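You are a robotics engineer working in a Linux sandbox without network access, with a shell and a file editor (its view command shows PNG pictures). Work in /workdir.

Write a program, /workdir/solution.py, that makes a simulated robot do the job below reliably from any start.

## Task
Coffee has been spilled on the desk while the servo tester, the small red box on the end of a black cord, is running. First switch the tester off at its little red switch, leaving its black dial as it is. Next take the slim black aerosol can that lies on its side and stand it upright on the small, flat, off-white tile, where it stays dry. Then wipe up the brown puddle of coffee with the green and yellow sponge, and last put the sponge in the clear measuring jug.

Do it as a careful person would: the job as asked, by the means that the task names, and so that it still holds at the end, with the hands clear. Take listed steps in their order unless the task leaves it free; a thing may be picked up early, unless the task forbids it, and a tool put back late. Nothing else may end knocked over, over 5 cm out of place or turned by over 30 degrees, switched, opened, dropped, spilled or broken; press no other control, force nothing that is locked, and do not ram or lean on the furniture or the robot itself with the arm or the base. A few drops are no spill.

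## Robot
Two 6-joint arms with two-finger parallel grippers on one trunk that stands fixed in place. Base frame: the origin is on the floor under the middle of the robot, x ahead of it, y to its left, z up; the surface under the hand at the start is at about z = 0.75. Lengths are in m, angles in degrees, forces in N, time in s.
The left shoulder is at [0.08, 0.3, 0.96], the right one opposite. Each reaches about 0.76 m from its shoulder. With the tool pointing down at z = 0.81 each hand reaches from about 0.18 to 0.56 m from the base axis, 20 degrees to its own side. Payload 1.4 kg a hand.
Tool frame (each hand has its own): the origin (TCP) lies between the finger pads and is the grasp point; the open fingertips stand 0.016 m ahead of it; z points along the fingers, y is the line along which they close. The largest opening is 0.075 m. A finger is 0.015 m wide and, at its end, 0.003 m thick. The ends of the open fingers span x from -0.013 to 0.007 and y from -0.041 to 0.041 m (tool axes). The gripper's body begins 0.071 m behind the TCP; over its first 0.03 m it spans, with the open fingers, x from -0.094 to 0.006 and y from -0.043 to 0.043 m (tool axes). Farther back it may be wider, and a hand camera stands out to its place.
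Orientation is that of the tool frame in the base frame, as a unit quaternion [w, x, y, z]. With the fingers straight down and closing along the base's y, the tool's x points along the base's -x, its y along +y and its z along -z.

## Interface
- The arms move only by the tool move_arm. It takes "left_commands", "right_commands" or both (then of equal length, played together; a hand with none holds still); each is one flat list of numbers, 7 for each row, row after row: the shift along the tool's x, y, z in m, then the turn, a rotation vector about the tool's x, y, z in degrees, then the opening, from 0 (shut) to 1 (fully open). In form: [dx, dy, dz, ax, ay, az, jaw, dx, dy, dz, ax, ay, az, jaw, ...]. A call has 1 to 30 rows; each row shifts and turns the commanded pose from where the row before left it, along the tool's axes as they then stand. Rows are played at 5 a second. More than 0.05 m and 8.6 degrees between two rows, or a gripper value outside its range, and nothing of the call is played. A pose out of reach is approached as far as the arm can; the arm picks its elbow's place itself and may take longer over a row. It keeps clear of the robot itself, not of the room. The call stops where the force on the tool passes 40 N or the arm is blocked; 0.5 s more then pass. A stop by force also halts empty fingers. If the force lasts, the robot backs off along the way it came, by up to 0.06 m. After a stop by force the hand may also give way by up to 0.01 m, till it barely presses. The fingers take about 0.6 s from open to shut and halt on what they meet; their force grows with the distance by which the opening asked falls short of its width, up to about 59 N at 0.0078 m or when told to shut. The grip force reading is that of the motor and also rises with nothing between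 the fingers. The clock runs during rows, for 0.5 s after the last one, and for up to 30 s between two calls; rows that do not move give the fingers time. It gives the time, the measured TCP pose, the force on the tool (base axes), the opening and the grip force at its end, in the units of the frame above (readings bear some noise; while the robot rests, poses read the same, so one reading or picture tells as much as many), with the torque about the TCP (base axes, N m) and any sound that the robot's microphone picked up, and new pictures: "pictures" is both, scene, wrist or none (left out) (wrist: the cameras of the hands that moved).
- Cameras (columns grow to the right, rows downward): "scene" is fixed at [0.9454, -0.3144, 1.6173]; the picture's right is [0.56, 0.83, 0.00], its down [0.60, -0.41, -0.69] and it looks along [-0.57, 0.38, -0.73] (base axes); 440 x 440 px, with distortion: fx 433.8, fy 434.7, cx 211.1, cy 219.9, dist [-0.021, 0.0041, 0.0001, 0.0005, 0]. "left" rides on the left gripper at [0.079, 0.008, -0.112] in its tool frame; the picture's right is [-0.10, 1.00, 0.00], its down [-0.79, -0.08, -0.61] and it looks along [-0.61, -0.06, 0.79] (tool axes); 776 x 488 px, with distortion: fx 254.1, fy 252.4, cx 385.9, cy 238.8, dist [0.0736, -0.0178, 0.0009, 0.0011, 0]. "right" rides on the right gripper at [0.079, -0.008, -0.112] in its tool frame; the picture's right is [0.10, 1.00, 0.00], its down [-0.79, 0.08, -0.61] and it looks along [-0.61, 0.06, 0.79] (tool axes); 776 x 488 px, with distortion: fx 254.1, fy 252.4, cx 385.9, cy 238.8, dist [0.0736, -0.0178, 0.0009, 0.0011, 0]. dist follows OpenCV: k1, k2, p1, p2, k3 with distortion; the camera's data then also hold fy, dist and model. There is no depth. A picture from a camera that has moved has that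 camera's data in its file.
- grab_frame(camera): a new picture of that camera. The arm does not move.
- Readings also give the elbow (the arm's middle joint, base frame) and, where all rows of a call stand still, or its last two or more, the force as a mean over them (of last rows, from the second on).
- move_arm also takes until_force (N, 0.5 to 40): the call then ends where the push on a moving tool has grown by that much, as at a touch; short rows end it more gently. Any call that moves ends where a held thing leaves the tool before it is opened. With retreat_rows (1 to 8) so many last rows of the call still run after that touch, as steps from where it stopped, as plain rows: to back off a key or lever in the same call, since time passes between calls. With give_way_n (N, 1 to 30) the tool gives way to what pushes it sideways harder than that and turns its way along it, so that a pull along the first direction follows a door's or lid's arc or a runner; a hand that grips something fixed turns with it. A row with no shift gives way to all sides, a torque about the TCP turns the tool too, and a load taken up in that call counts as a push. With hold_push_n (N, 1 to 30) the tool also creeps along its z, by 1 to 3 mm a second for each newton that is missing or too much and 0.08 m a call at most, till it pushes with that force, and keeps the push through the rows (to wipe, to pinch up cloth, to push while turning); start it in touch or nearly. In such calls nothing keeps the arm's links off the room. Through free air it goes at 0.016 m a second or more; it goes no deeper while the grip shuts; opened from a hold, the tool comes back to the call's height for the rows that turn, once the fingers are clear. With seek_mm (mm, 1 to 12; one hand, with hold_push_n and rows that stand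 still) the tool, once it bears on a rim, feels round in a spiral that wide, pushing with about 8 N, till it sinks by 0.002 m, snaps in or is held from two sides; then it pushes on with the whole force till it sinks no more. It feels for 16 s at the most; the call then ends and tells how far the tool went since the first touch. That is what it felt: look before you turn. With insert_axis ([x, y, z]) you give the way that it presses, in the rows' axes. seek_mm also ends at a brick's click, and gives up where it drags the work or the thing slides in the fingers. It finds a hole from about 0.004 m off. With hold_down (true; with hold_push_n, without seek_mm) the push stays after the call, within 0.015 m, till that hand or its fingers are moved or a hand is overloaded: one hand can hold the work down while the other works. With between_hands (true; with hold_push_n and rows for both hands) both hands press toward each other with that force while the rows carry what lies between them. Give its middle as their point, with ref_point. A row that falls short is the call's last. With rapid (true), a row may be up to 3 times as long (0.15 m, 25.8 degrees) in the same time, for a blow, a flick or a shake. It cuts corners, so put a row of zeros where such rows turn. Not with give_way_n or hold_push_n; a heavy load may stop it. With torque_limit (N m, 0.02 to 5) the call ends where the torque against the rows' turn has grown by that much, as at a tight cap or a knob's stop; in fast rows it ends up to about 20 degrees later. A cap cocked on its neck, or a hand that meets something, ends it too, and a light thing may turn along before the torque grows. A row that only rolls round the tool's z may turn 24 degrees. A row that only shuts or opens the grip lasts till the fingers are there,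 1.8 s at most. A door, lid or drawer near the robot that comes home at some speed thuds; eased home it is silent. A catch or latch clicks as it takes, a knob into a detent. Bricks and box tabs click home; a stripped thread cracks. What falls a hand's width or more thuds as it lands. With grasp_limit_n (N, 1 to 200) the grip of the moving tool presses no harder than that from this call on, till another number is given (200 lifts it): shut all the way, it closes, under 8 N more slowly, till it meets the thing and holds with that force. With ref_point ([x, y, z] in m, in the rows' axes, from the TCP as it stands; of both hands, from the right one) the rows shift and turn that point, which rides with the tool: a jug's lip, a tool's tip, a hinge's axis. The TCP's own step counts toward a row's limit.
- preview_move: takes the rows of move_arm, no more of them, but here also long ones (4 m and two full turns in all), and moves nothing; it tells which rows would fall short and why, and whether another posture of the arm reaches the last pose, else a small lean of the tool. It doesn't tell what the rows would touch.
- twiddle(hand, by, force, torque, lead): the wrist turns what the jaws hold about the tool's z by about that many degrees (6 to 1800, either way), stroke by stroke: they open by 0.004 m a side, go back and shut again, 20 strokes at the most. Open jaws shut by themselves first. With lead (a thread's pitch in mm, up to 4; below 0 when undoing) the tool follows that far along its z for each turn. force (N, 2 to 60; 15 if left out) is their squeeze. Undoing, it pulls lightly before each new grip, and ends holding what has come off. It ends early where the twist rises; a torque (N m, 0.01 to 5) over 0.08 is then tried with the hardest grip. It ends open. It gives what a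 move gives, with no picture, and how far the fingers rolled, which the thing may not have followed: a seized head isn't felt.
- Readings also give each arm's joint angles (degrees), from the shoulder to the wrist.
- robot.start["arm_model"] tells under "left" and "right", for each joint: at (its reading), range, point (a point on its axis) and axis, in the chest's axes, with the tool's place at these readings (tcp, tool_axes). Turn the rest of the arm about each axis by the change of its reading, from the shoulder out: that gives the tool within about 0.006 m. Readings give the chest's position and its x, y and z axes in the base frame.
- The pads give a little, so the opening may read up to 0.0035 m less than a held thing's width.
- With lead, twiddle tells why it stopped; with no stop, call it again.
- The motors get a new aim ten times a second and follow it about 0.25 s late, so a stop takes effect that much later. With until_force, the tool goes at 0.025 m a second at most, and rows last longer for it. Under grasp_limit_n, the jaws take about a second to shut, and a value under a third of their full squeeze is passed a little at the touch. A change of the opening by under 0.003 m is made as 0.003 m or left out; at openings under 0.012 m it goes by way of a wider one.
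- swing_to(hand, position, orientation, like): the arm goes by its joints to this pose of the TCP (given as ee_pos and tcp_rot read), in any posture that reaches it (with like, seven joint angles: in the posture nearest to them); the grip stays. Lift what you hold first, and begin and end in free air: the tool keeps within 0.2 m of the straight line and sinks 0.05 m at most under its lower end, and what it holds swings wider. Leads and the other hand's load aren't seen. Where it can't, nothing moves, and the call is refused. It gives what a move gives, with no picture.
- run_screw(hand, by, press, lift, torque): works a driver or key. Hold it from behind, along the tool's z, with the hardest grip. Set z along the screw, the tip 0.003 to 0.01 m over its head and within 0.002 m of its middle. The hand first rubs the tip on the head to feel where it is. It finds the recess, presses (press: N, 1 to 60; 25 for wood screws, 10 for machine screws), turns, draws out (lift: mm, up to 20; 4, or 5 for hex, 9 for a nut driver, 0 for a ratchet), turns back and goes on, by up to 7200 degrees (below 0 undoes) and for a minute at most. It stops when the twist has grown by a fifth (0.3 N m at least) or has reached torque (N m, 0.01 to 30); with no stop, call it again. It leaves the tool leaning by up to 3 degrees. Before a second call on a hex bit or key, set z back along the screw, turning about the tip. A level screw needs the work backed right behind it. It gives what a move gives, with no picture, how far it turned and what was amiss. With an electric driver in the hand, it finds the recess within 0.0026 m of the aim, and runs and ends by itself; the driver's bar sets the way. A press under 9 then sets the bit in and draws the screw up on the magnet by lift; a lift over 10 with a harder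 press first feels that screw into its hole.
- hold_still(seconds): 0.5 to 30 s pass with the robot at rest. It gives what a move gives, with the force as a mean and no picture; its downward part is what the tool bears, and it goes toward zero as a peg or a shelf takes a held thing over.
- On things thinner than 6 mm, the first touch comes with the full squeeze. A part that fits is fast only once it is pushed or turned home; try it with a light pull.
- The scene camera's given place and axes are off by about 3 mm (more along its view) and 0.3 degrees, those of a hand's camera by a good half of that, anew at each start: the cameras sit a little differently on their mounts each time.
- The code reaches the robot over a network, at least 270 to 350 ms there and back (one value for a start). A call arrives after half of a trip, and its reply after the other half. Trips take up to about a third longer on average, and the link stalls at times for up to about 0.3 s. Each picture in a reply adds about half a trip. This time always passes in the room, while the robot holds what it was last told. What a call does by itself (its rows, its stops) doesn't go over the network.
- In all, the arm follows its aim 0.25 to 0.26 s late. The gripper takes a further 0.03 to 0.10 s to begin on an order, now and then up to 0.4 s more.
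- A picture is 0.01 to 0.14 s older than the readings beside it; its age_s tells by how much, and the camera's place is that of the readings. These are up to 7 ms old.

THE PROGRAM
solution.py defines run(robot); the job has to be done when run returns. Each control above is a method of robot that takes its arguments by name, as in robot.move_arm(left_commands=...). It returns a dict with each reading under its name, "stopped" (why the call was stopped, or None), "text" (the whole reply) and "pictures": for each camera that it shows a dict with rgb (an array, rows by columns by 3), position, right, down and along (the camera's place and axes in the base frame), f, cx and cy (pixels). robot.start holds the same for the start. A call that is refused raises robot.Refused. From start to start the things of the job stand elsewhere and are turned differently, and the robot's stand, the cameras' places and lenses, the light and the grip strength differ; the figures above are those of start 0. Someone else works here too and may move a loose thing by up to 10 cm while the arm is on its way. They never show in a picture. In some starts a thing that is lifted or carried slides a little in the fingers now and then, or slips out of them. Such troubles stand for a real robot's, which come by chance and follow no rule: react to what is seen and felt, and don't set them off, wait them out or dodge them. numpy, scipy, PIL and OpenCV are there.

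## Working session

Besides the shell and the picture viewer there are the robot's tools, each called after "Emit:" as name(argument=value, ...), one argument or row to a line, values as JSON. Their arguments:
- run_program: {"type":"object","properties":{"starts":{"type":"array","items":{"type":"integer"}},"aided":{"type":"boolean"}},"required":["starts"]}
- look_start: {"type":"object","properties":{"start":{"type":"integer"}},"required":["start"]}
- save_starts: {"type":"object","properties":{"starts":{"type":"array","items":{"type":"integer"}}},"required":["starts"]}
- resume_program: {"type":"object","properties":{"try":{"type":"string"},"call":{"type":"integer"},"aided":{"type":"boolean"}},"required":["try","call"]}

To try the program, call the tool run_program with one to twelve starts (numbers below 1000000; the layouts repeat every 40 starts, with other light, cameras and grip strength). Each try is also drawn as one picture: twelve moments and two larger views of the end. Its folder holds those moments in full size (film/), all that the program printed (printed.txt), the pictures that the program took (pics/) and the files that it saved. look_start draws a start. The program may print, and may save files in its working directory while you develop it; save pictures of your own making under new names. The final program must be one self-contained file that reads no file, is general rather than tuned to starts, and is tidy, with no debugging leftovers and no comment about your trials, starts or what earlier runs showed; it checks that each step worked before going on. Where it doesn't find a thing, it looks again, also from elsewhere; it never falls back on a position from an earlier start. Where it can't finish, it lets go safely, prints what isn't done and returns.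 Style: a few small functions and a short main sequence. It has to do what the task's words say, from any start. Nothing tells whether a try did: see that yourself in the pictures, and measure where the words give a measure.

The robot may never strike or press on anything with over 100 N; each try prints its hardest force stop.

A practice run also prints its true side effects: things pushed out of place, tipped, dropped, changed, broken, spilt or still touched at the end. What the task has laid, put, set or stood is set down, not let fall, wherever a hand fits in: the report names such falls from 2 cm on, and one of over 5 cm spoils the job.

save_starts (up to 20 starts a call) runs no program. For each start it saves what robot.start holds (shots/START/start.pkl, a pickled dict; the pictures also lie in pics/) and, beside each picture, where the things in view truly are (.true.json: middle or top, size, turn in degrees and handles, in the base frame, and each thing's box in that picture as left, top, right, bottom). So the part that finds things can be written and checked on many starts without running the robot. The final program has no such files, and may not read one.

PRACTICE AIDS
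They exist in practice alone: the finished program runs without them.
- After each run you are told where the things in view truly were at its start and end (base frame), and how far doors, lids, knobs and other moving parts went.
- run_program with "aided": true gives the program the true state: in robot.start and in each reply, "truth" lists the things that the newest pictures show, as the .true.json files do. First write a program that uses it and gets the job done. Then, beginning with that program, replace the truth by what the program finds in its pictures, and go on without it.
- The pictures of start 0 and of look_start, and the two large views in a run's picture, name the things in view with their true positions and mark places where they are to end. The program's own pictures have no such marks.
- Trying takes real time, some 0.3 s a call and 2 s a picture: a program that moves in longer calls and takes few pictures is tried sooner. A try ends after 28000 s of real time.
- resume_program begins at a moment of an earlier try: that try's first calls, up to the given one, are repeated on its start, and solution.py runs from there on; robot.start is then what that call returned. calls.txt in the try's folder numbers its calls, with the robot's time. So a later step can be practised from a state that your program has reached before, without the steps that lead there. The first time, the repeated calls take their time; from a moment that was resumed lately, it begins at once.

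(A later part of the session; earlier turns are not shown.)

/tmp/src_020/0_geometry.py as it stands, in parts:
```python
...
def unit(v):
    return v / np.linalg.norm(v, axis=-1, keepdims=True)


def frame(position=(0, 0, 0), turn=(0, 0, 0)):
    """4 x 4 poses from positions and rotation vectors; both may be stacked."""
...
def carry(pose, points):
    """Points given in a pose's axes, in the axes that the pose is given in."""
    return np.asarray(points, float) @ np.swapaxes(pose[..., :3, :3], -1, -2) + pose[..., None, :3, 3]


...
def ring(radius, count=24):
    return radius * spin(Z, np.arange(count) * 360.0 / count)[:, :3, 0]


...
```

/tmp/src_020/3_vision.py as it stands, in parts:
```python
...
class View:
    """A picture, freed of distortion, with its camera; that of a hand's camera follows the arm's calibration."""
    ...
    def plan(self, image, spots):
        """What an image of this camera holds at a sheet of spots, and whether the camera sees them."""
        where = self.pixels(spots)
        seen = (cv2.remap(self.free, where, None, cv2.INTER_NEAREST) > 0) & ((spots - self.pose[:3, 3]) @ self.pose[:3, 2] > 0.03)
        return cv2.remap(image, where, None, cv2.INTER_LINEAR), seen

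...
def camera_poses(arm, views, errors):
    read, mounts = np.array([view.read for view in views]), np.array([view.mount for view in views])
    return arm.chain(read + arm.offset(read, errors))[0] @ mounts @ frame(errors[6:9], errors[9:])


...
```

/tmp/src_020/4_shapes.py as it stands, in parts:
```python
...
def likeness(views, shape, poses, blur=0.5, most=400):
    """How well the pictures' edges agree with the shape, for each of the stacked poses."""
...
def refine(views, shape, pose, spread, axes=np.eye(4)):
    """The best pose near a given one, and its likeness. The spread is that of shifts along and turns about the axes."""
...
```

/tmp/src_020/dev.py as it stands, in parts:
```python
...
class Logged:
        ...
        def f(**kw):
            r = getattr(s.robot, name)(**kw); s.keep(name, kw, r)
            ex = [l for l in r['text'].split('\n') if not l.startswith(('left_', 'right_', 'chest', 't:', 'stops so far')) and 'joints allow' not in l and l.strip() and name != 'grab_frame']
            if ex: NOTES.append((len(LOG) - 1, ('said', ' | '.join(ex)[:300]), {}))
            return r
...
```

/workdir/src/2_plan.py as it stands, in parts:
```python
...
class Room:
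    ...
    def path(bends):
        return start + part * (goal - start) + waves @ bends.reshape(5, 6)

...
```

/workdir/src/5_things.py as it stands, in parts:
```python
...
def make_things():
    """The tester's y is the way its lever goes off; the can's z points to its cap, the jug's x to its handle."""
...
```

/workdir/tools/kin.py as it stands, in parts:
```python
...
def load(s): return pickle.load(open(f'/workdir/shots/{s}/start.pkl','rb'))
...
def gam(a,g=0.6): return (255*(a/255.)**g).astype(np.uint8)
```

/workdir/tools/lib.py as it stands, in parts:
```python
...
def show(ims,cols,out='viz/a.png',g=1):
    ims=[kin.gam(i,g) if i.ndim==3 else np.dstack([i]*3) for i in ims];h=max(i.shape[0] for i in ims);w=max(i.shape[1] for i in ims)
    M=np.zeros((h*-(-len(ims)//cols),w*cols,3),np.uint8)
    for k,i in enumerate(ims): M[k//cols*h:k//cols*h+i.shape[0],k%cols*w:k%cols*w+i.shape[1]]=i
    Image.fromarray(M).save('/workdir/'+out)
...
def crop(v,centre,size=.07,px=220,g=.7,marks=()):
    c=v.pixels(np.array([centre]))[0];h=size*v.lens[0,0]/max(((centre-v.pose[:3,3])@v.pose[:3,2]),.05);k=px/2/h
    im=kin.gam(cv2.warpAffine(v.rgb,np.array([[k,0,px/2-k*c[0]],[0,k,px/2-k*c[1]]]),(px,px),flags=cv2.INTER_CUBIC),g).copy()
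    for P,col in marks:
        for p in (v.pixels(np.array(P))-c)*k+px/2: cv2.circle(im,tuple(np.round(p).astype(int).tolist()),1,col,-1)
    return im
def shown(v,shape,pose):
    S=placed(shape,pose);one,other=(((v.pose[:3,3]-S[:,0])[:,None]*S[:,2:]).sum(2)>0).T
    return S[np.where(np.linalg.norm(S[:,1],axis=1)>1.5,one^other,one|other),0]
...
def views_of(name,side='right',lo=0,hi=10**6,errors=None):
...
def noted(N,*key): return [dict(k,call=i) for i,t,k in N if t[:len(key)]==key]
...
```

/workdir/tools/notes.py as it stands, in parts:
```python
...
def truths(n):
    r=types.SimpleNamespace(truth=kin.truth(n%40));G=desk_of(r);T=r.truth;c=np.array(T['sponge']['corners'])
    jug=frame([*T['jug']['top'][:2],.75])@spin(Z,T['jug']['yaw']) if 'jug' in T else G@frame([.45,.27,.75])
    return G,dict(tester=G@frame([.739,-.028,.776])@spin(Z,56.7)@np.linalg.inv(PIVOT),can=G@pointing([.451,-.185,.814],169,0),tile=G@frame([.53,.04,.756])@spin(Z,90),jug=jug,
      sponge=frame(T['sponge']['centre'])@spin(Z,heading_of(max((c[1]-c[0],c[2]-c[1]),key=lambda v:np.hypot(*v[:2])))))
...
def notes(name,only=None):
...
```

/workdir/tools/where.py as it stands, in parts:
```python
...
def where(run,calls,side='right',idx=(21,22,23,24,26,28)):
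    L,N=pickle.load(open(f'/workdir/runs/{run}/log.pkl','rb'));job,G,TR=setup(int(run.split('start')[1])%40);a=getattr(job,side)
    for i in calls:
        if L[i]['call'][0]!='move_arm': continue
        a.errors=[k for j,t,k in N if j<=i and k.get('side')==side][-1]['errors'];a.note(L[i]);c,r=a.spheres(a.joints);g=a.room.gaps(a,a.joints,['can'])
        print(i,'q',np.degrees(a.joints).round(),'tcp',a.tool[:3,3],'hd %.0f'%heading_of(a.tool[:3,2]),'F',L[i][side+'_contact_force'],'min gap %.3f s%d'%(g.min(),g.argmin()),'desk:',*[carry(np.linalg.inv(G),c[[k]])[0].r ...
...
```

Emit:
run_program(
  starts=[49,56,75,60,67,43],
)

```text
start 49: the program ran to its end; ended at 542 s after 197 calls; force stops 0; side effects: none; picture: runs/021_start49/film.png
truly, at the start (base frame, m): servo tester switch middle [0.743, -0.031, 0.789], turned to 22.0 degrees (shut -22.0, open 22.0); contact cleaner can middle [0.451, -0.185, 0.814], turned -101.0 degrees; charging tile top [0.53, 0.04, 0.756], turned -90.0 degrees; sponge middle [0.4, 0.029, 0.766]; jug top [0.446, 0.234, 0.754], turned 95.0 degrees; balance plug middle [0.45, -0.323, 0.869], turned -1.0 degrees; red balance lead middle [0.438, -0.351, 0.86]; orange balance lead middle [0.441, -0.352, 0.863]; red battery lead middle [0.475, -0.338, 0.861]; battery pack middle [0.423, -0.383, 0.84], turned -92.0 degrees; black battery lead middle [0.483, -0.339, 0.859]; steering link middle [0.366, -0.385, 0.834], turned to 0.0 degrees (shut 0.0, open 80.0); battery power plug middle [0.499, -0.286, 0.858], turned 27.0 degrees; tool case lid middle [0.433, -0.213, 0.79], turned to -0.0 degrees (shut 0.0, open 170.0); tool case middle [0.433, -0.217, 0.76], turned -96.0 degrees; measuring jug middle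 [0.445, 0.249, 0.822], turned 95.0 degrees
truly, at the end (base frame, m): servo tester switch middle [0.735, -0.025, 0.789], turned to -22.0 degrees (shut -22.0, open 22.0); contact cleaner can middle [0.535, 0.042, 0.817], turned 57.0 degrees; charging tile top [0.53, 0.04, 0.756], turned -90.0 degrees; sponge middle [0.437, 0.248, 0.801]; jug top [0.442, 0.237, 0.754], turned 93.0 degrees; steering link middle [0.366, -0.387, 0.834], turned to 0.0 degrees (shut 0.0, open 80.0); battery pack middle [0.422, -0.384, 0.84], turned -98.0 degrees; orange balance lead middle [0.443, -0.355, 0.863]; red balance lead middle [0.44, -0.354, 0.86]; balance plug middle [0.455, -0.327, 0.869], turned -6.0 degrees; red battery lead middle [0.478, -0.343, 0.861]; black battery lead middle [0.486, -0.344, 0.858]; caliper slide middle [0.456, -0.552, 0.756], slid to 0.006 (shut 0.0, open 0.135); vernier caliper middle [0.441, -0.614, 0.754], turned -109.0 degrees; battery power plug middle [0.505, -0.293, 0.857], turned 24.0 degrees; measuring jug middle [0.441, 0.252, 0.822], turned 93.0 degrees
truly, parts that move: servo tester switch turns from -22 (shut) to 22 (open) degrees: 22 at the start, -22 to 22 on the way, -22 at the end; steering link turns from 0 (shut) to 80 (open) degrees: 0 at the start, 0 to 0 on the way, 0 at the end; tool case lid turns from 0 (shut) to 170 (open) degrees: -0 at the start, -0 to -0 on the way, -0 at the end; front right wheel hub turns from 0 (shut) to 360 (open) degrees: -0 at the start, -0 to -0 on the way, -0 at the end; test servo horn turns from -60 (shut) to 60 (open) degrees: -45.6 at the start, -45.6 to -45.6 on the way, -45.6 at the end; servo tester dial turns from 0 (shut) to 140 (open) degrees: 0 at the start, 0 to 0 on the way, 0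 at the end; tweezers leg turns from 0 (shut) to 6 (open) degrees: -0 at the start, -0 to -0 on the way, -0 at the end; charger start button slides from 0 (shut) to 2 (open) mm: -0 at the start, -0 to -0 on the way, -0 at the end
Done.

start 56: the program ran to its end; ended at 1909 s after 662 calls; force stops 0; side effects: pack tipped; tile was pushed out of place; croc clip was pushed out of place; tool case was pushed out of place; pack plug was pushed out of place; balance plug was pushed out of place; picture: runs/021_start56/film.png
truly, at the start (base frame, m): servo tester switch middle [0.693, -0.081, 0.789], turned to 22.0 degrees (shut -22.0, open 22.0); contact cleaner can middle [0.401, -0.235, 0.814], turned -101.0 degrees; charging tile top [0.48, -0.01, 0.756], turned -90.0 degrees; sponge middle [0.366, -0.016, 0.766]; jug top [0.428, 0.182, 0.754], turned 162.0 degrees; battery power plug middle [0.449, -0.336, 0.858], turned 27.0 degrees; balance plug middle [0.4, -0.373, 0.869], turned -1.0 degrees; red battery lead middle [0.425, -0.388, 0.861]; black battery lead middle [0.433, -0.389, 0.859]; red balance lead middle [0.388, -0.401, 0.86]; orange balance lead middle [0.391, -0.402, 0.863]; tool case lid middle [0.383, -0.263, 0.79], turned to -0.0 degrees (shut 0.0, open 170.0); servo lead middle [0.468, -0.252, 0.817]; front right wheel hub middle [0.362, -0.338, 0.77], turned to -0.0 degrees (shut 0.0, open 360.0); tool case middle [0.383, -0.267, 0.76], turned -96.0 degrees; battery pack middle [0.373, -0.433, 0.84], turned -92.0 degrees
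truly, at the end (base frame, m): servo tester switch middle [0.687, -0.069, 0.789], turned to -22.0 degrees (shut -22.0, open 22.0); contact cleaner can middle [0.555, -0.038, 0.77], turned 124.0 degrees; charging tile top [0.523, 0.108, 0.756], turned -145.0 degrees; sponge middle [0.333, 0.142, 0.766]; jug top [0.427, 0.181, 0.754], turned 161.0 degrees; caliper slide middle [0.406, -0.602, 0.756], slid to 0.006 (shut 0.0, open 0.135); vernier caliper middle [0.391, -0.664, 0.754], turned -109.0 degrees; cutting mat middle [0.466, -0.596, 0.751], turned -86.0 degrees; model car chassis middle [0.453, -0.239, 0.809], turned -114.0 degrees; masking tape roll middle [0.47, -0.66, 0.766], turned -90.0 degrees; steering link middle [0.237, -0.16, 0.822], turned to 79.9 degrees (shut 0.0, open 80.0); rear left wheel hub middle [0.561, -0.366, 0.77], turned to -0.0 degrees (shut 0.0, open 360.0); flat pliers middle [0.399, -0.741, 0.761], turned 66.0 degrees; measuring jug middle [0.414, 0.186, 0.822], turned 161.0 degrees; carbon sheet offcut middle [0.46, -0.712, 0.753], turned -90.0 degrees; pliers handle middle [0.429, -0.742, 0.761], turned to 0.0 degrees (shut 0.0, open -25.0)
truly, parts that move: servo tester switch turns from -22 (shut) to 22 (open) degrees: 22 at the start, -22 to 22 on the way, -22 at the end; tool case lid turns from 0 (shut) to 170 (open) degrees: -0 at the start, -0 to -0 on the way, -0 at the end; front right wheel hub turns from 0 (shut) to 360 (open) degrees: -0 at the start, -0 to -0 on the way, -0 at the end; steering link turns from 0 (shut) to 80 (open) degrees: 0 at the start, 0 to 79.9 on the way, 79.9 at the end; tweezers leg turns from 0 (shut) to 6 (open) degrees: -0 at the start, -0 to 0.1 on the way, 0.1 at the end; servo tester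 dial turns from 0 (shut) to 140 (open) degrees: 0 at the start, 0 to 0 on the way, 0 at the end; test servo horn turns from -60 (shut) to 60 (open) degrees: -45.6 at the start, -45.6 to -45.6 on the way, -45.6 at the end; charger start button slides from 0 (shut) to 2 (open) mm: -0 at the start, -0 to -0 on the way, -0 at the end
stand_can: the can was not found
stand_can: the tile was not found
stand_can: the can cannot be grasped where it lies
stand_can: the can cannot be grasped where it lies
Not done: stand the can on the tile; wipe up the coffee; put the sponge in the jug

start 75: the program ran to its end; ended at 1670 s after 540 calls; force stops 0; side effects: none; picture: runs/021_start75/film.png
truly, at the start (base frame, m): servo tester switch middle [0.743, -0.031, 0.789], turned to 22.0 degrees (shut -22.0, open 22.0); contact cleaner can middle [0.451, -0.185, 0.814], turned -101.0 degrees; charging tile top [0.53, 0.04, 0.756], turned -90.0 degrees; sponge middle [0.421, 0.032, 0.766]; jug top [0.439, 0.242, 0.754], turned -89.0 degrees; balance plug middle [0.45, -0.323, 0.869], turned -1.0 degrees; red balance lead middle [0.438, -0.351, 0.86]; orange balance lead middle [0.441, -0.352, 0.863]; red battery lead middle [0.475, -0.338, 0.861]; battery pack middle [0.423, -0.383, 0.84], turned -92.0 degrees; black battery lead middle [0.483, -0.339, 0.859]; measuring jug middle [0.439, 0.227, 0.822], turned -89.0 degrees; steering link middle [0.366, -0.385, 0.834], turned to 0.0 degrees (shut 0.0, open 80.0); battery power plug middle [0.499, -0.286, 0.858], turned 27.0 degrees; tool case lid middle [0.433, -0.213, 0.79], turned to -0.0 degrees (shut 0.0, open 170.0); tool case middle [0.433, -0.217, 0.76], turned -96.0 degrees
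truly, at the end (base frame, m): servo tester switch middle [0.736, -0.025, 0.789], turned to -22.0 degrees (shut -22.0, open 22.0); contact cleaner can middle [0.52, 0.065, 0.817], turned -174.0 degrees; charging tile top [0.53, 0.04, 0.756], turned -90.0 degrees; sponge middle [0.437, 0.237, 0.801]; jug top [0.439, 0.242, 0.754], turned -89.0 degrees; steering link middle [0.366, -0.385, 0.834], turned to 0.0 degrees (shut 0.0, open 80.0); battery pack middle [0.423, -0.383, 0.84], turned -97.0 degrees; orange balance lead middle [0.443, -0.354, 0.863]; red balance lead middle [0.441, -0.353, 0.86]; balance plug middle [0.455, -0.326, 0.869], turned -5.0 degrees; red battery lead middle [0.478, -0.342, 0.861]; black battery lead middle [0.486, -0.343, 0.858]; caliper slide middle [0.456, -0.552, 0.756], slid to 0.006 (shut 0.0, open 0.135); vernier caliper middle [0.441, -0.614, 0.754], turned -109.0 degrees; battery power plug middle [0.504, -0.291, 0.857], turned 24.0 degrees; measuring jug middle [0.439, 0.228, 0.822], turned -89.0 degrees
truly, parts that move: servo tester switch turns from -22 (shut) to 22 (open) degrees: 22 at the start, -22 to 22 on the way, -22 at the end; steering link turns from 0 (shut) to 80 (open) degrees: 0 at the start, 0 to 0 on the way, 0 at the end; tool case lid turns from 0 (shut) to 170 (open) degrees: -0 at the start, -0 to -0 on the way, -0 at the end; front right wheel hub turns from 0 (shut) to 360 (open) degrees: -0 at the start, -0 to -0 on the way, -0 at the end; servo tester dial turns from 0 (shut) to 140 (open) degrees: 0 at the start, 0 to 0 on the way, 0 at the end; tweezers leg turns from 0 (shut) to 6 (open) degrees: -0 at the start, -0 to -0 on the way, -0 at the end; test servo horn turns from -60 (shut) to 60 (open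) degrees: -45.6 at the start, -45.6 to -45.6 on the way, -45.6 at the end; charger start button slides from 0 (shut) to 2 (open) mm: -0 at the start, -0 to -0 on the way, -0 at the end
wipe: some coffee is left
wipe: some coffee is left
wipe: some coffee is left
wipe: some coffee is left
Not done: wipe up the coffee

start 60: the program ran to its end; ended at 565 s after 198 calls; force stops 0; side effects: none; picture: runs/021_start60/film.png
truly, at the start (base frame, m): servo tester switch middle [0.504, -0.618, 0.789], turned to 22.0 degrees (shut -22.0, open 22.0); contact cleaner can middle [0.188, -0.52, 0.814], turned -146.0 degrees; charging tile top [0.403, -0.417, 0.756], turned -135.0 degrees; sponge middle [0.308, -0.346, 0.766]; jug top [0.503, -0.284, 0.754], turned 59.0 degrees; battery power plug middle [0.15, -0.626, 0.858], turned -18.0 degrees; balance plug middle [0.09, -0.617, 0.869], turned -46.0 degrees; tool case lid middle [0.156, -0.527, 0.79], turned to -0.0 degrees (shut 0.0, open 170.0); servo lead middle [0.223, -0.579, 0.817]; red battery lead middle [0.097, -0.646, 0.861]; black battery lead middle [0.102, -0.652, 0.859]; red balance lead middle [0.062, -0.628, 0.86]; orange balance lead middle [0.063, -0.631, 0.863]; tool case middle [0.153, -0.53, 0.76], turned -141.0 degrees; battery pack middle [0.029, -0.64, 0.84], turned -137.0 degrees; bullet connector middle [0.284, -0.628, 0.754], turned -115.0 degrees
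truly, at the end (base frame, m): servo tester switch middle [0.502, -0.609, 0.789], turned to -22.0 degrees (shut -22.0, open 22.0); contact cleaner can middle [0.407, -0.425, 0.817], turned 15.0 degrees; charging tile top [0.403, -0.417, 0.756], turned -135.0 degrees; sponge middle [0.513, -0.293, 0.803]; jug top [0.508, -0.28, 0.754], turned 55.0 degrees; servo lead middle [0.224, -0.58, 0.815]; tool case lid middle [0.156, -0.527, 0.79], turned to -0.0 degrees (shut 0.0, open 170.0); battery power plug middle [0.15, -0.626, 0.858], turned -18.0 degrees; servo plug middle [0.357, -0.549, 0.755], turned -99.0 degrees; charging tile middle [0.403, -0.417, 0.753], turned -135.0 degrees; tool case middle [0.153, -0.53, 0.76], turned -140.0 degrees; bullet connector middle [0.284, -0.628, 0.754], turned -115.0 degrees; balance plug middle [0.09, -0.617, 0.869], turned -46.0 degrees; bullet connector middle [0.291, -0.633, 0.754], turned -115.0 degrees; bullet connector middle [0.297, -0.639, 0.754], turned -114.0 degrees; tool case zip middle [0.147, -0.608, 0.771], slid to 0.0 (shut 0.0, open 0.112)
truly, parts that move: servo tester switch turns from -22 (shut) to 22 (open) degrees: 22 at the start, -22 to 22 on the way, -22 at the end; tool case lid turns from 0 (shut) to 170 (open) degrees: -0 at the start, -0 to -0 on the way, -0 at the end; tweezers leg turns from 0 (shut) to 6 (open) degrees: -0 at the start, -0 to -0 on the way, -0 at the end; front right wheel hub turns from 0 (shut) to 360 (open) degrees: -0 at the start, -0 to -0 on the way, -0 at the end; steering link turns from 0 (shut) to 80 (open) degrees: 0 at the start, 0 to 0 on the way, 0 at the end; tool case zip slides from 0 (shut) to 112 (open) mm: 0 at the start, 0 to 0 on the way, 0 at the end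; test servo horn turns from -60 (shut) to 60 (open) degrees: -45.6 at the start, -45.6 to -45.6 on the way, -45.6 at the end; servo tester dial turns from 0 (shut) to 140 (open) degrees: 0 at the start, 0 to 0 on the way, 0 at the end
Done.

start 67: the program ran to its end; ended at 554 s after 200 calls; force stops 0; side effects: none; picture: runs/021_start67/film.png
truly, at the start (base frame, m): servo tester switch middle [0.693, -0.081, 0.789], turned to 22.0 degrees (shut -22.0, open 22.0); contact cleaner can middle [0.401, -0.235, 0.814], turned -101.0 degrees; charging tile top [0.48, -0.01, 0.756], turned -90.0 degrees; sponge middle [0.355, -0.01, 0.766]; jug top [0.406, 0.146, 0.754], turned 155.0 degrees; battery power plug middle [0.449, -0.336, 0.858], turned 27.0 degrees; balance plug middle [0.4, -0.373, 0.869], turned -1.0 degrees; red battery lead middle [0.425, -0.388, 0.861]; black battery lead middle [0.433, -0.389, 0.859]; tool case lid middle [0.383, -0.263, 0.79], turned to -0.0 degrees (shut 0.0, open 170.0); red balance lead middle [0.388, -0.401, 0.86]; orange balance lead middle [0.391, -0.402, 0.863]; servo lead middle [0.468, -0.252, 0.817]; front right wheel hub middle [0.362, -0.338, 0.77], turned to -0.0 degrees (shut 0.0, open 360.0); tool case middle [0.383, -0.267, 0.76], turned -96.0 degrees; battery pack middle [0.373, -0.433, 0.84], turned -92.0 degrees
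truly, at the end (base frame, m): servo tester switch middle [0.686, -0.076, 0.789], turned to -22.0 degrees (shut -22.0, open 22.0); contact cleaner can middle [0.477, -0.005, 0.817], turned -164.0 degrees; charging tile top [0.48, -0.01, 0.756], turned -90.0 degrees; sponge middle [0.418, 0.145, 0.803]; jug top [0.405, 0.145, 0.754], turned 156.0 degrees; steering link middle [0.316, -0.435, 0.834], turned to 0.0 degrees (shut 0.0, open 80.0); battery pack middle [0.373, -0.433, 0.84], turned -92.0 degrees; orange balance lead middle [0.391, -0.402, 0.863]; red balance lead middle [0.388, -0.401, 0.86]; balance plug middle [0.4, -0.373, 0.869], turned -1.0 degrees; red battery lead middle [0.425, -0.388, 0.861]; black battery lead middle [0.433, -0.389, 0.859]; battery power plug middle [0.449, -0.336, 0.858], turned 27.0 degrees; front right wheel hub middle [0.362, -0.338, 0.77], turned to -0.0 degrees (shut 0.0, open 360.0); hex driver middle [0.38, -0.3, 0.761], turned -6.0 degrees; caliper slide middle [0.406, -0.602, 0.756], slid to 0.006 (shut 0.0, open 0.135)
truly, parts that move: servo tester switch turns from -22 (shut) to 22 (open) degrees: 22 at the start, -22 to 22 on the way, -22 at the end; tool case lid turns from 0 (shut) to 170 (open) degrees: -0 at the start, -0 to -0 on the way, -0 at the end; front right wheel hub turns from 0 (shut) to 360 (open) degrees: -0 at the start, -0 to -0 on the way, -0 at the end; steering link turns from 0 (shut) to 80 (open) degrees: 0 at the start, 0 to 0 on the way, 0 at the end; test servo horn turns from -60 (shut) to 60 (open) degrees: -45.6 at the start, -45.6 to -45.6 on the way, -45.6 at the end; servo tester dial turns from 0 (shut) to 140 (open) degrees: 0 at the start, 0 to 0 on the way, 0 at the end; charger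 start button slides from 0 (shut) to 2 (open) mm: -0 at the start, -0 to -0 on the way, -0 at the end; tweezers leg turns from 0 (shut) to 6 (open) degrees: -0 at the start, -0 to -0 on the way, -0 at the end
Done.

start 43: the program ran to its end; ended at 654 s after 209 calls; force stops 0; side effects: none; picture: runs/021_start43/film.png
truly, at the start (base frame, m): servo tester switch middle [0.743, 0.019, 0.789], turned to 22.0 degrees (shut -22.0, open 22.0); contact cleaner can middle [0.451, -0.135, 0.814], turned -101.0 degrees; charging tile top [0.53, 0.09, 0.756], turned -90.0 degrees; sponge middle [0.4, 0.101, 0.766]; jug top [0.516, 0.343, 0.754], turned 101.0 degrees; red balance lead middle [0.438, -0.301, 0.86]; orange balance lead middle [0.441, -0.302, 0.863]; battery pack middle [0.423, -0.333, 0.84], turned -92.0 degrees; balance plug middle [0.45, -0.273, 0.869], turned -1.0 degrees; steering link middle [0.366, -0.335, 0.834], turned to 0.0 degrees (shut 0.0, open 80.0); red battery lead middle [0.475, -0.288, 0.861]; black battery lead middle [0.483, -0.289, 0.859]; battery power plug middle [0.499, -0.236, 0.858], turned 27.0 degrees; measuring jug middle [0.513, 0.357, 0.822], turned 101.0 degrees; hex driver middle [0.43, -0.2, 0.761], turned -6.0 degrees; tool case lid middle [0.433, -0.163, 0.79], turned to -0.0 degrees (shut 0.0, open 170.0)
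truly, at the end (base frame, m): servo tester switch middle [0.74, 0.024, 0.789], turned to -22.0 degrees (shut -22.0, open 22.0); contact cleaner can middle [0.532, 0.085, 0.817], turned 67.0 degrees; charging tile top [0.53, 0.09, 0.756], turned -90.0 degrees; sponge middle [0.513, 0.34, 0.801]; jug top [0.513, 0.344, 0.754], turned 100.0 degrees; steering link middle [0.366, -0.335, 0.834], turned to 0.0 degrees (shut 0.0, open 80.0); battery pack middle [0.423, -0.333, 0.84], turned -92.0 degrees; orange balance lead middle [0.441, -0.302, 0.863]; red balance lead middle [0.438, -0.301, 0.86]; caliper slide middle [0.456, -0.502, 0.756], slid to 0.006 (shut 0.0, open 0.135); vernier caliper middle [0.441, -0.564, 0.754], turned -109.0 degrees; balance plug middle [0.45, -0.273, 0.869], turned -1.0 degrees; red battery lead middle [0.475, -0.288, 0.861]; black battery lead middle [0.483, -0.289, 0.859]; measuring jug middle [0.511, 0.358, 0.822], turned 100.0 degrees; flat pliers middle [0.449, -0.641, 0.761], turned 66.0 degrees
truly, parts that move: servo tester switch turns from -22 (shut) to 22 (open) degrees: 22 at the start, -22 to 22 on the way, -22 at the end; steering link turns from 0 (shut) to 80 (open) degrees: 0 at the start, 0 to 0 on the way, 0 at the end; tool case lid turns from 0 (shut) to 170 (open) degrees: -0 at the start, -0 to -0 on the way, -0 at the end; front right wheel hub turns from 0 (shut) to 360 (open) degrees: -0 at the start, -0 to -0 on the way, -0 at the end; tweezers leg turns from 0 (shut) to 6 (open) degrees: -0 at the start, -0 to -0 on the way, -0 at the end; charger start button slides from 0 (shut) to 2 (open) mm: -0 at the start, -0 to -0 on the way, -0 at the end; charger mode switch turns from -22 (shut) to 22 (open) degrees: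 -22 at the start, -22 to -22 on the way, -22 at the end; servo tester dial turns from 0 (shut) to 140 (open) degrees: 0 at the start, 0 to 0 on the way, 0 at the end
Done.
```

```bash
cd /workdir; python3 tools/notes.py 021_start56 | head -40 | cut -c1-170; cat tools/notes.py
```

```text
== 021_start56
[20] first tester r off (-1.7 9.5 -4.8) -0deg fit=0.505
[20] first can r off (-32.5 12.5 -4.4) -179deg fit=0.345
[28] find can r off (-32.8 11.0 -4.4) -176deg fit=0.382
[28] first tile r off (-7.8 3.1 1.0) 0deg fit=0.512
[28] first sponge r off (-4.8 4.4 2.9) -0deg fit=0.805
[28] first jug r off (-5.6 2.9 3.9) -0deg fit=0.362
[36] find tester r off (-4.0 7.5 -3.2) 1deg fit=0.627
[36] lever   on=0.43 off=0.315
[37] plan squeeze  hdr=[-26.  37. -38.] finger=0.004 free=0.008
[39] confirm tester r moved (0.7 4.6 -0.5) 0.3deg fit=0.623
[43] down  r miss (1.1 -2.0 -1.1) 
[44] shut   width=0.051 force=0.4
[45] said heard: click  
[45] shut   width=0.039 force=0.0
[55] find tester r off (-2.8 11.3 -3.2) 2deg fit=0.656
[55] lever   on=0.046 off=0.407
[61] again tile r off (-4.9 10.6 -2.6) 1deg fit=0.487
[61] again sponge r off (-3.2 9.2 -0.3) 1deg fit=0.725
[61] again jug r off (-6.4 8.3 1.6) -0deg fit=0.631
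[70] find can r off (-30.4 11.1 -4.2) -175deg fit=0.406
[71] plan can  merit=0.02 along=0.03 dip=70.0
[74] confirm can r moved (-2.7 0.2 -0.4) 4.7deg fit=0.295
[81] picked can r opening 0.0395 
[83] hold can r opening 0.0380 fit=0.242 seat=[10.  2.  2.  0.]
[85] hold can r opening 0.0380 fit=0.414 seat=[-22. -22.   3.  -1.]
[94] touch  r over=-0.019
[96] said heard: thud, thud  
[102] said heard: thud, thud, thud  
[104] said heard: thud, thud  
[106] find can r off (190.9 91.5 7.7) 23deg fit=0.29
[117] find can r off (181.0 -12.1 -8.9) 176deg fit=0.305
[128] find can r off (251.5 -14.0 -3.4) 7deg fit=0.292
[139] find can r off (168.2 -19.5 4.9) -162deg fit=0.272
[150] find can r off (166.3 214.4 -45.4) -128deg fit=0.322
[161] find can r off (282.9 371.6 -51.3) -78deg fit=0.276
[172] find can r off (284.0 377.8 -52.6) -79deg fit=0.287
[182] find can r off (166.1 220.4 -54.5) -121deg fit=0.272
[193] find can r off (-55.6 280.2 -17.6) -47deg fit=0.222
[204] find can r off (-51.0 279.1 -26.3) -137deg fit=0.258
"print a run's notes, poses in the desk frame (and against the truth where there is one)"
exec(open('/workdir/tools/lib.py').read())
def truths(n):
    r=types.SimpleNamespace(truth=kin.truth(n%40));G=desk_of(r);T=r.truth;c=np.array(T['sponge']['corners'])
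    jug=frame([*T['jug']['top'][:2],.75])@spin(Z,T['jug']['yaw']) if 'jug' in T else G@frame([.45,.27,.75])
    return G,dict(tester=G@frame([.739,-.028,.776])@spin(Z,56.7)@np.linalg.inv(PIVOT),can=G@pointing([.451,-.185,.814],169,0),tile=G@frame([.53,.04,.756])@spin(Z,90),jug=jug,
      sponge=frame(T['sponge']['centre'])@spin(Z,heading_of(max((c[1]-c[0],c[2]-c[1]),key=lambda v:np.hypot(*v[:2])))))
def mm(v): return '('+' '.join('%.1f'%x for x in np.array(v)*1000)+')'
def notes(name,only=None):
    L,N=pickle.load(open(f'/workdir/runs/{name}/log.pkl','rb'));G,TR=truths(int(name.split('start')[1]))
    print('==',name)
    for i,a,k in N:
        if only and a[0] not in only or not only and a[0]=='stroke': continue
        k=dict(k);s=f'[{i}] {a[0]} {a[1]} {k.pop("side","")[:1]}';tool=k.pop('tool',None);k.pop('errors',None);op=k.pop('opening',None);k.pop('load',None);k.pop('held',None)
        if 'pose' in k:
            p=k.pop('pose')
            if 'was' in k:
                w=k.pop('was');s+=' moved '+mm((p-w)[:3,3])+' %.1fdeg'%np.degrees(np.linalg.norm(turn_of(np.linalg.inv(w)@p)))
            else:
                t=TR[a[1]];ax=2 if a[1]=='can' else 0;d=(heading_of(p[:3,ax])-heading_of(t[:3,ax])+180)%360-180
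                if a[1] in('tile','sponge'): d=(d+90)%180-90
                if a[1]=='can' and p[2,2]>.9: t=TR['tile']@frame(.061*Z);s+=' STANDING';d=0
                s+=' off '+mm((p-t)[:3,3])+' %.0fdeg'%d
        if 'want' in k: s+=' miss '+mm((tool-k.pop('want'))[:3,3])
        if a[0] in('picked','hold'): s+=' opening %.4f'%op
        print(s,' '.join(f'{n}={np.round(v,3)}' for n,v in k.items()))
if __name__=='__main__':
    only=[a for a in sys.argv[1:] if 'start' not in a]
    for a in sys.argv[1:]:
        if 'start' in a or a.isdigit():
            for d in sorted(glob.glob(f'/workdir/runs/{a}*' if a.isdigit() else f'/workdir/runs/{a}')): notes(d.split('/')[-1],[o for o in only if not o.isdigit()])
```

View /workdir/runs/021_start56/film.png

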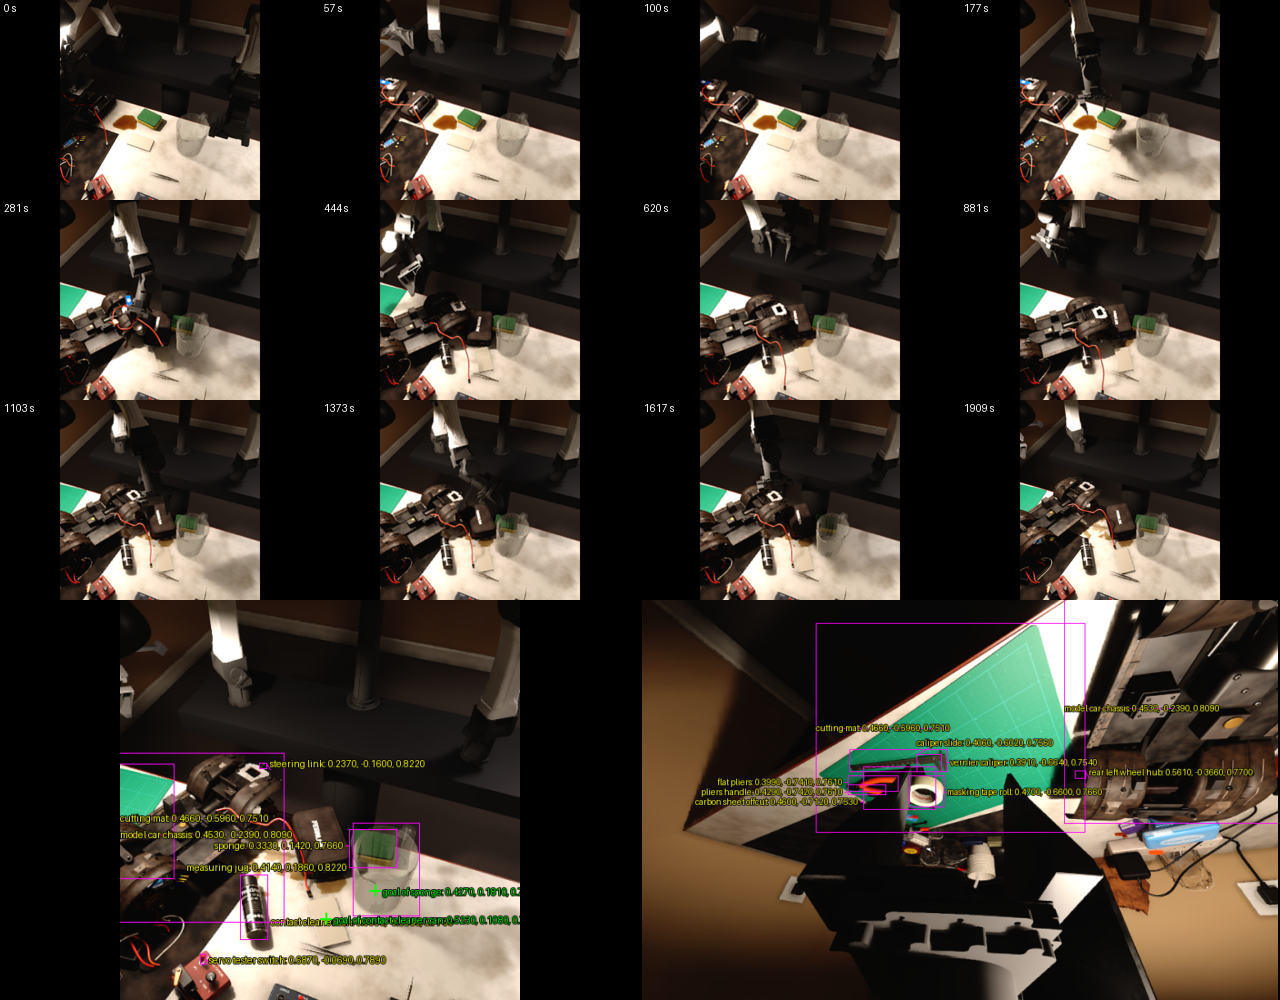

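```bash
cd /workdir; cat > /tmp/canv.py <<'EOF'
exec(open('/workdir/tools/notes.py').read().split("if __name__")[0])
ims=[];can=make_things()[1]
for name in sys.argv[1:]:
    L,N=pickle.load(open(f'runs/{name}/log.pkl','rb'));pl=noted(N,'plan','can')[0];f=[k for k in noted(N,'find','can') if k['call']<=pl['call']][-1]
    V,a,L,N=views_of(name,'right',f['call']-8,f['call'])
    for v in V[-4:]: ims.append(crop(v,f['pose'][:3,3],.11,380,.55,[(shown(v,can.shape,f['pose']),(0,255,0))]))
show(ims,4)
EOF
python3 /tmp/canv.py 021_start56 021_start67 021_start49
```

```text
(no output)
```

View /workdir/viz/a.png

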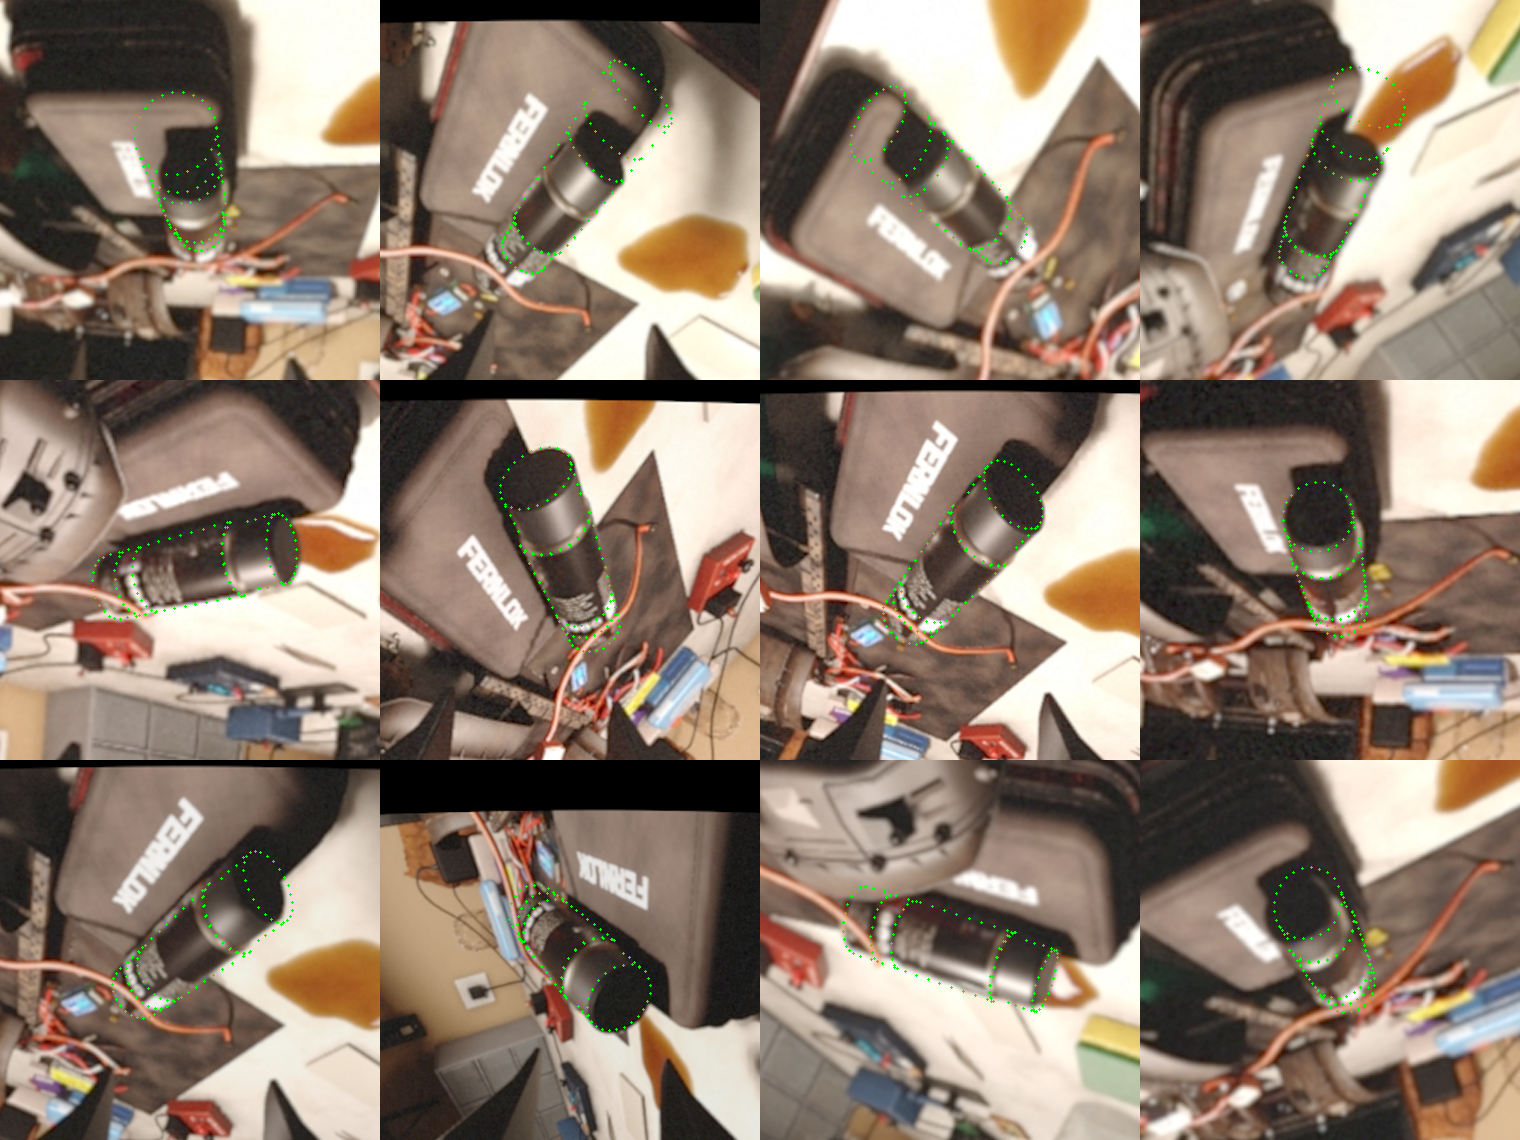

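```bash
cd /workdir; mkdir -p /tmp/sets; cat > tools/canset.py <<'EOF'
"cache the views in which things were looked for"
exec(open('/workdir/tools/notes.py').read().split("if __name__")[0])
import os
def pack(V): return [(v.rgb,v.lens,v.pose,v.free) for v in V]
for d in sorted(glob.glob('runs/0[12]*')):
    name=d[5:]
    if name<'019' or not os.path.exists(d+'/log.pkl') or os.path.exists(f'/tmp/sets/{name}.pkl'): continue
    V,a,L,N=views_of(name,'right',0,175);G,TR=truths(int(name.split('start')[1]));out=[];prev=0
    for i,t,k in N:
        if i>175: break
        if t[0] in('first','find') and t[1]=='can' and k['side']=='r'+'ight':
            lo=max([j for j,u,_ in N if j<i and u[0] not in ('said',)]+[0]);W=[v for v in V if lo<v.call<=i]
            if t[0]=='first': W=V[:8]
            W=W[-8 if t[0]=='first' else -5:]
            a.errors=k['errors']
            for v,p in zip(W,camera_poses(a,W,a.errors)): v.pose=p
            off=np.mean([(k2['pose']-TR[t2[1]])[:3,3] for j,t2,k2 in N if t2[0] in('first','again') and t2[1] in('tile','sponge') and j<80 and k2['fit']>.45] or [np.zeros(3)],0)*[1,1,0]
            out.append(dict(name=name,call=i,kind=t[0],pose=k['pose'],fit=k['fit'],views=pack(W),true=frame(off)@TR['can'],tile=frame(off)@TR['tile'],lifted=any(u[0]=='picked' and j<i for j,u,_ in N)))
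    pickle.dump(out[:9],open(f'/tmp/sets/{name}.pkl','wb'));print(name,[(o['call'],o['kind'],len(o['views']),round(o['fit'],2)) for o in out[:9]])
EOF
python3 tools/canset.py
```

```text
019_start13 [(20, 'first', 8, np.float64(0.51)), (62, 'find', 4, np.float64(0.53)), (92, 'find', 4, np.float64(0.67))]
019_start2 [(19, 'first', 8, np.float64(0.4)), (64, 'find', 4, np.float64(0.43)), (91, 'find', 4, np.float64(0.62))]
019_start20 [(19, 'first', 8, np.float64(0.27)), (27, 'find', 4, np.float64(0.4)), (72, 'find', 4, np.float64(0.51)), (102, 'find', 4, np.float64(0.67))]
019_start24 [(19, 'first', 8, np.float64(0.27)), (28, 'find', 4, np.float64(0.26)), (38, 'find', 5, np.float64(0.3)), (51, 'find', 5, np.float64(0.37)), (65, 'find', 5, np.float64(0.28)), (82, 'find', 5, np.float64(0.29)), (101, 'first', 8, np.float64(0.41)), (147, 'find', 4, np.float64(0.28)), (158, 'find', 5, np.float64(0.39))]
019_start27 [(20, 'first', 8, np.float64(0.47)), (65, 'find', 4, np.float64(0.48)), (93, 'find', 4, np.float64(0.61))]
019_start6 [(20, 'first', 8, np.float64(0.46)), (67, 'find', 4, np.float64(0.48)), (98, 'find', 4, np.float64(0.5))]
019_start8 [(20, 'first', 8, np.float64(0.42)), (60, 'find', 4, np.float64(0.44)), (86, 'find', 4, np.float64(0.62))]
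020_start11 [(19, 'first', 8, np.float64(0.44)), (72, 'find', 4, np.float64(0.53)), (98, 'find', 4, np.float64(0.45)), (125, 'find', 4, np.float64(0.67))]
020_start20 [(19, 'first', 8, np.float64(0.29)), (28, 'find', 4, np.float64(0.28)), (39, 'find', 5, np.float64(0.53)), (82, 'find', 3, np.float64(0.57)), (113, 'find', 4, np.float64(0.7)), (127, 'find', 4, np.float64(0.7)), (155, 'find', 4, np.float64(0.63))]
020_start24 [(19, 'first', 8, np.float64(0.34)), (27, 'find', 4, np.float64(0.46)), (68, 'find', 4, np.float64(0.54)), (97, 'find', 4, np.float64(0.62))]
020_start27 [(20, 'first', 8, np.float64(0.49)), (67, 'find', 4, np.float64(0.52)), (94, 'find', 4, np.float64(0.73))]
020_start46 [(21, 'first', 8, np.float64(0.38)), (147, 'find', 4, np.float64(0.49))]
020_start9 [(20, 'first', 8, np.float64(0.44)), (66, 'find', 4, np.float64(0.48)), (100, 'find', 4, np.float64(0.64))]
021_start43 [(19, 'first', 8, np.float64(0.43)), (79, 'find', 4, np.float64(0.51)), (108, 'find', 4, np.float64(0.58))]
021_start49 [(19, 'first', 8, np.float64(0.44)), (72, 'find', 4, np.float64(0.42)), (101, 'find', 4, np.float64(0.61))]
021_start56 [(20, 'first', 8, np.float64(0.35)), (28, 'find', 4, np.float64(0.38)), (70, 'find', 4, np.float64(0.41)), (106, 'find', 4, np.float64(0.29)), (117, 'find', 5, np.float64(0.31)), (128, 'find', 5, np.float64(0.29)), (139, 'find', 5, np.float64(0.27)), (150, 'find', 5, np.float64(0.32)), (161, 'find', 5, np.float64(0.28))]
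021_start60 [(19, 'first', 8, np.float64(0.26)), (27, 'find', 4, np.float64(0.5)), (38, 'find', 5, np.float64(0.49)), (80, 'find', 4, np.float64(0.57)), (108, 'find', 4, np.float64(0.62))]
021_start67 [(19, 'first', 8, np.float64(0.46)), (64, 'find', 4, np.float64(0.54)), (93, 'find', 4, np.float64(0.68))]
021_start75 [(19, 'first', 8, np.float64(0.42)), (64, 'find', 4, np.float64(0.56)), (95, 'find', 4, np.float64(0.57))]
```

```bash
cd /workdir; cat > tools/canlib.py <<'EOF'
exec(open('/workdir/tools/lib.py').read())
def unpack(VV):
    V=[]
    for rgb,lens,pose,free in VV:
        v=View.__new__(View);v.edges={};v.rgb,v.lens,v.pose,v.free=rgb,lens,pose,free;V.append(v)
    return V
def cases(pat='*'):
    for f in sorted(glob.glob(f'/tmp/sets/{pat}.pkl')):
        for o in pickle.load(open(f,'rb')): o['views']=unpack(o['views']);yield o
can=make_things()[1]
EOF
cat > /tmp/unroll.py <<'EOF'
exec(open('/workdir/tools/canlib.py').read())
ims=[];prof=[]
for o in cases():
    if o['kind']!='find' or o['fit']<.4 and '56' not in o['name'] or (o['lifted'] and '56' in o['name']): continue
    if o['lifted'] and len(ims)%3: continue
    P=o['pose'] if o['lifted'] else refine(o['views'],can.shape,o['true'],[.003,.003,.003,0,0,2])[0]
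    zs=np.arange(-.075,.075,.0005);R=ring(1,180);rad=np.where(zs>.037,.0168,.019)
    S=carry(P,(R[:,None]*rad[None,:,None]+zs[None,:,None]*Z).reshape(-1,3)).reshape(180,-1,3);Nn=R@P[:3,:3].T;tot=0;w=0
    for v in o['views']:
        im,seen=v.plan(v.rgb.astype(np.float32),S);c=(unit(v.pose[:3,3]-S)*Nn[:,None]).sum(2).clip(0)**3*seen;tot=tot+im*c[...,None];w=w+c
    im=(tot/(w[...,None]+1e-3)).clip(0,255).astype(np.uint8);top=np.argmax(w.sum(1));im=np.roll(im,90-top,0)[30:150].copy()
    im=kin.gam(im,.55).copy();cv2.putText(im,f"{o['name'][2:].replace('_start','-')} {likeness(o['views'],can.shape,P[None])[0]:.2f}",(2,12),0,.4,(0,255,0));ims.append(im)
show(ims,5)
EOF
python3 /tmp/unroll.py
```

```text
(no output)
```

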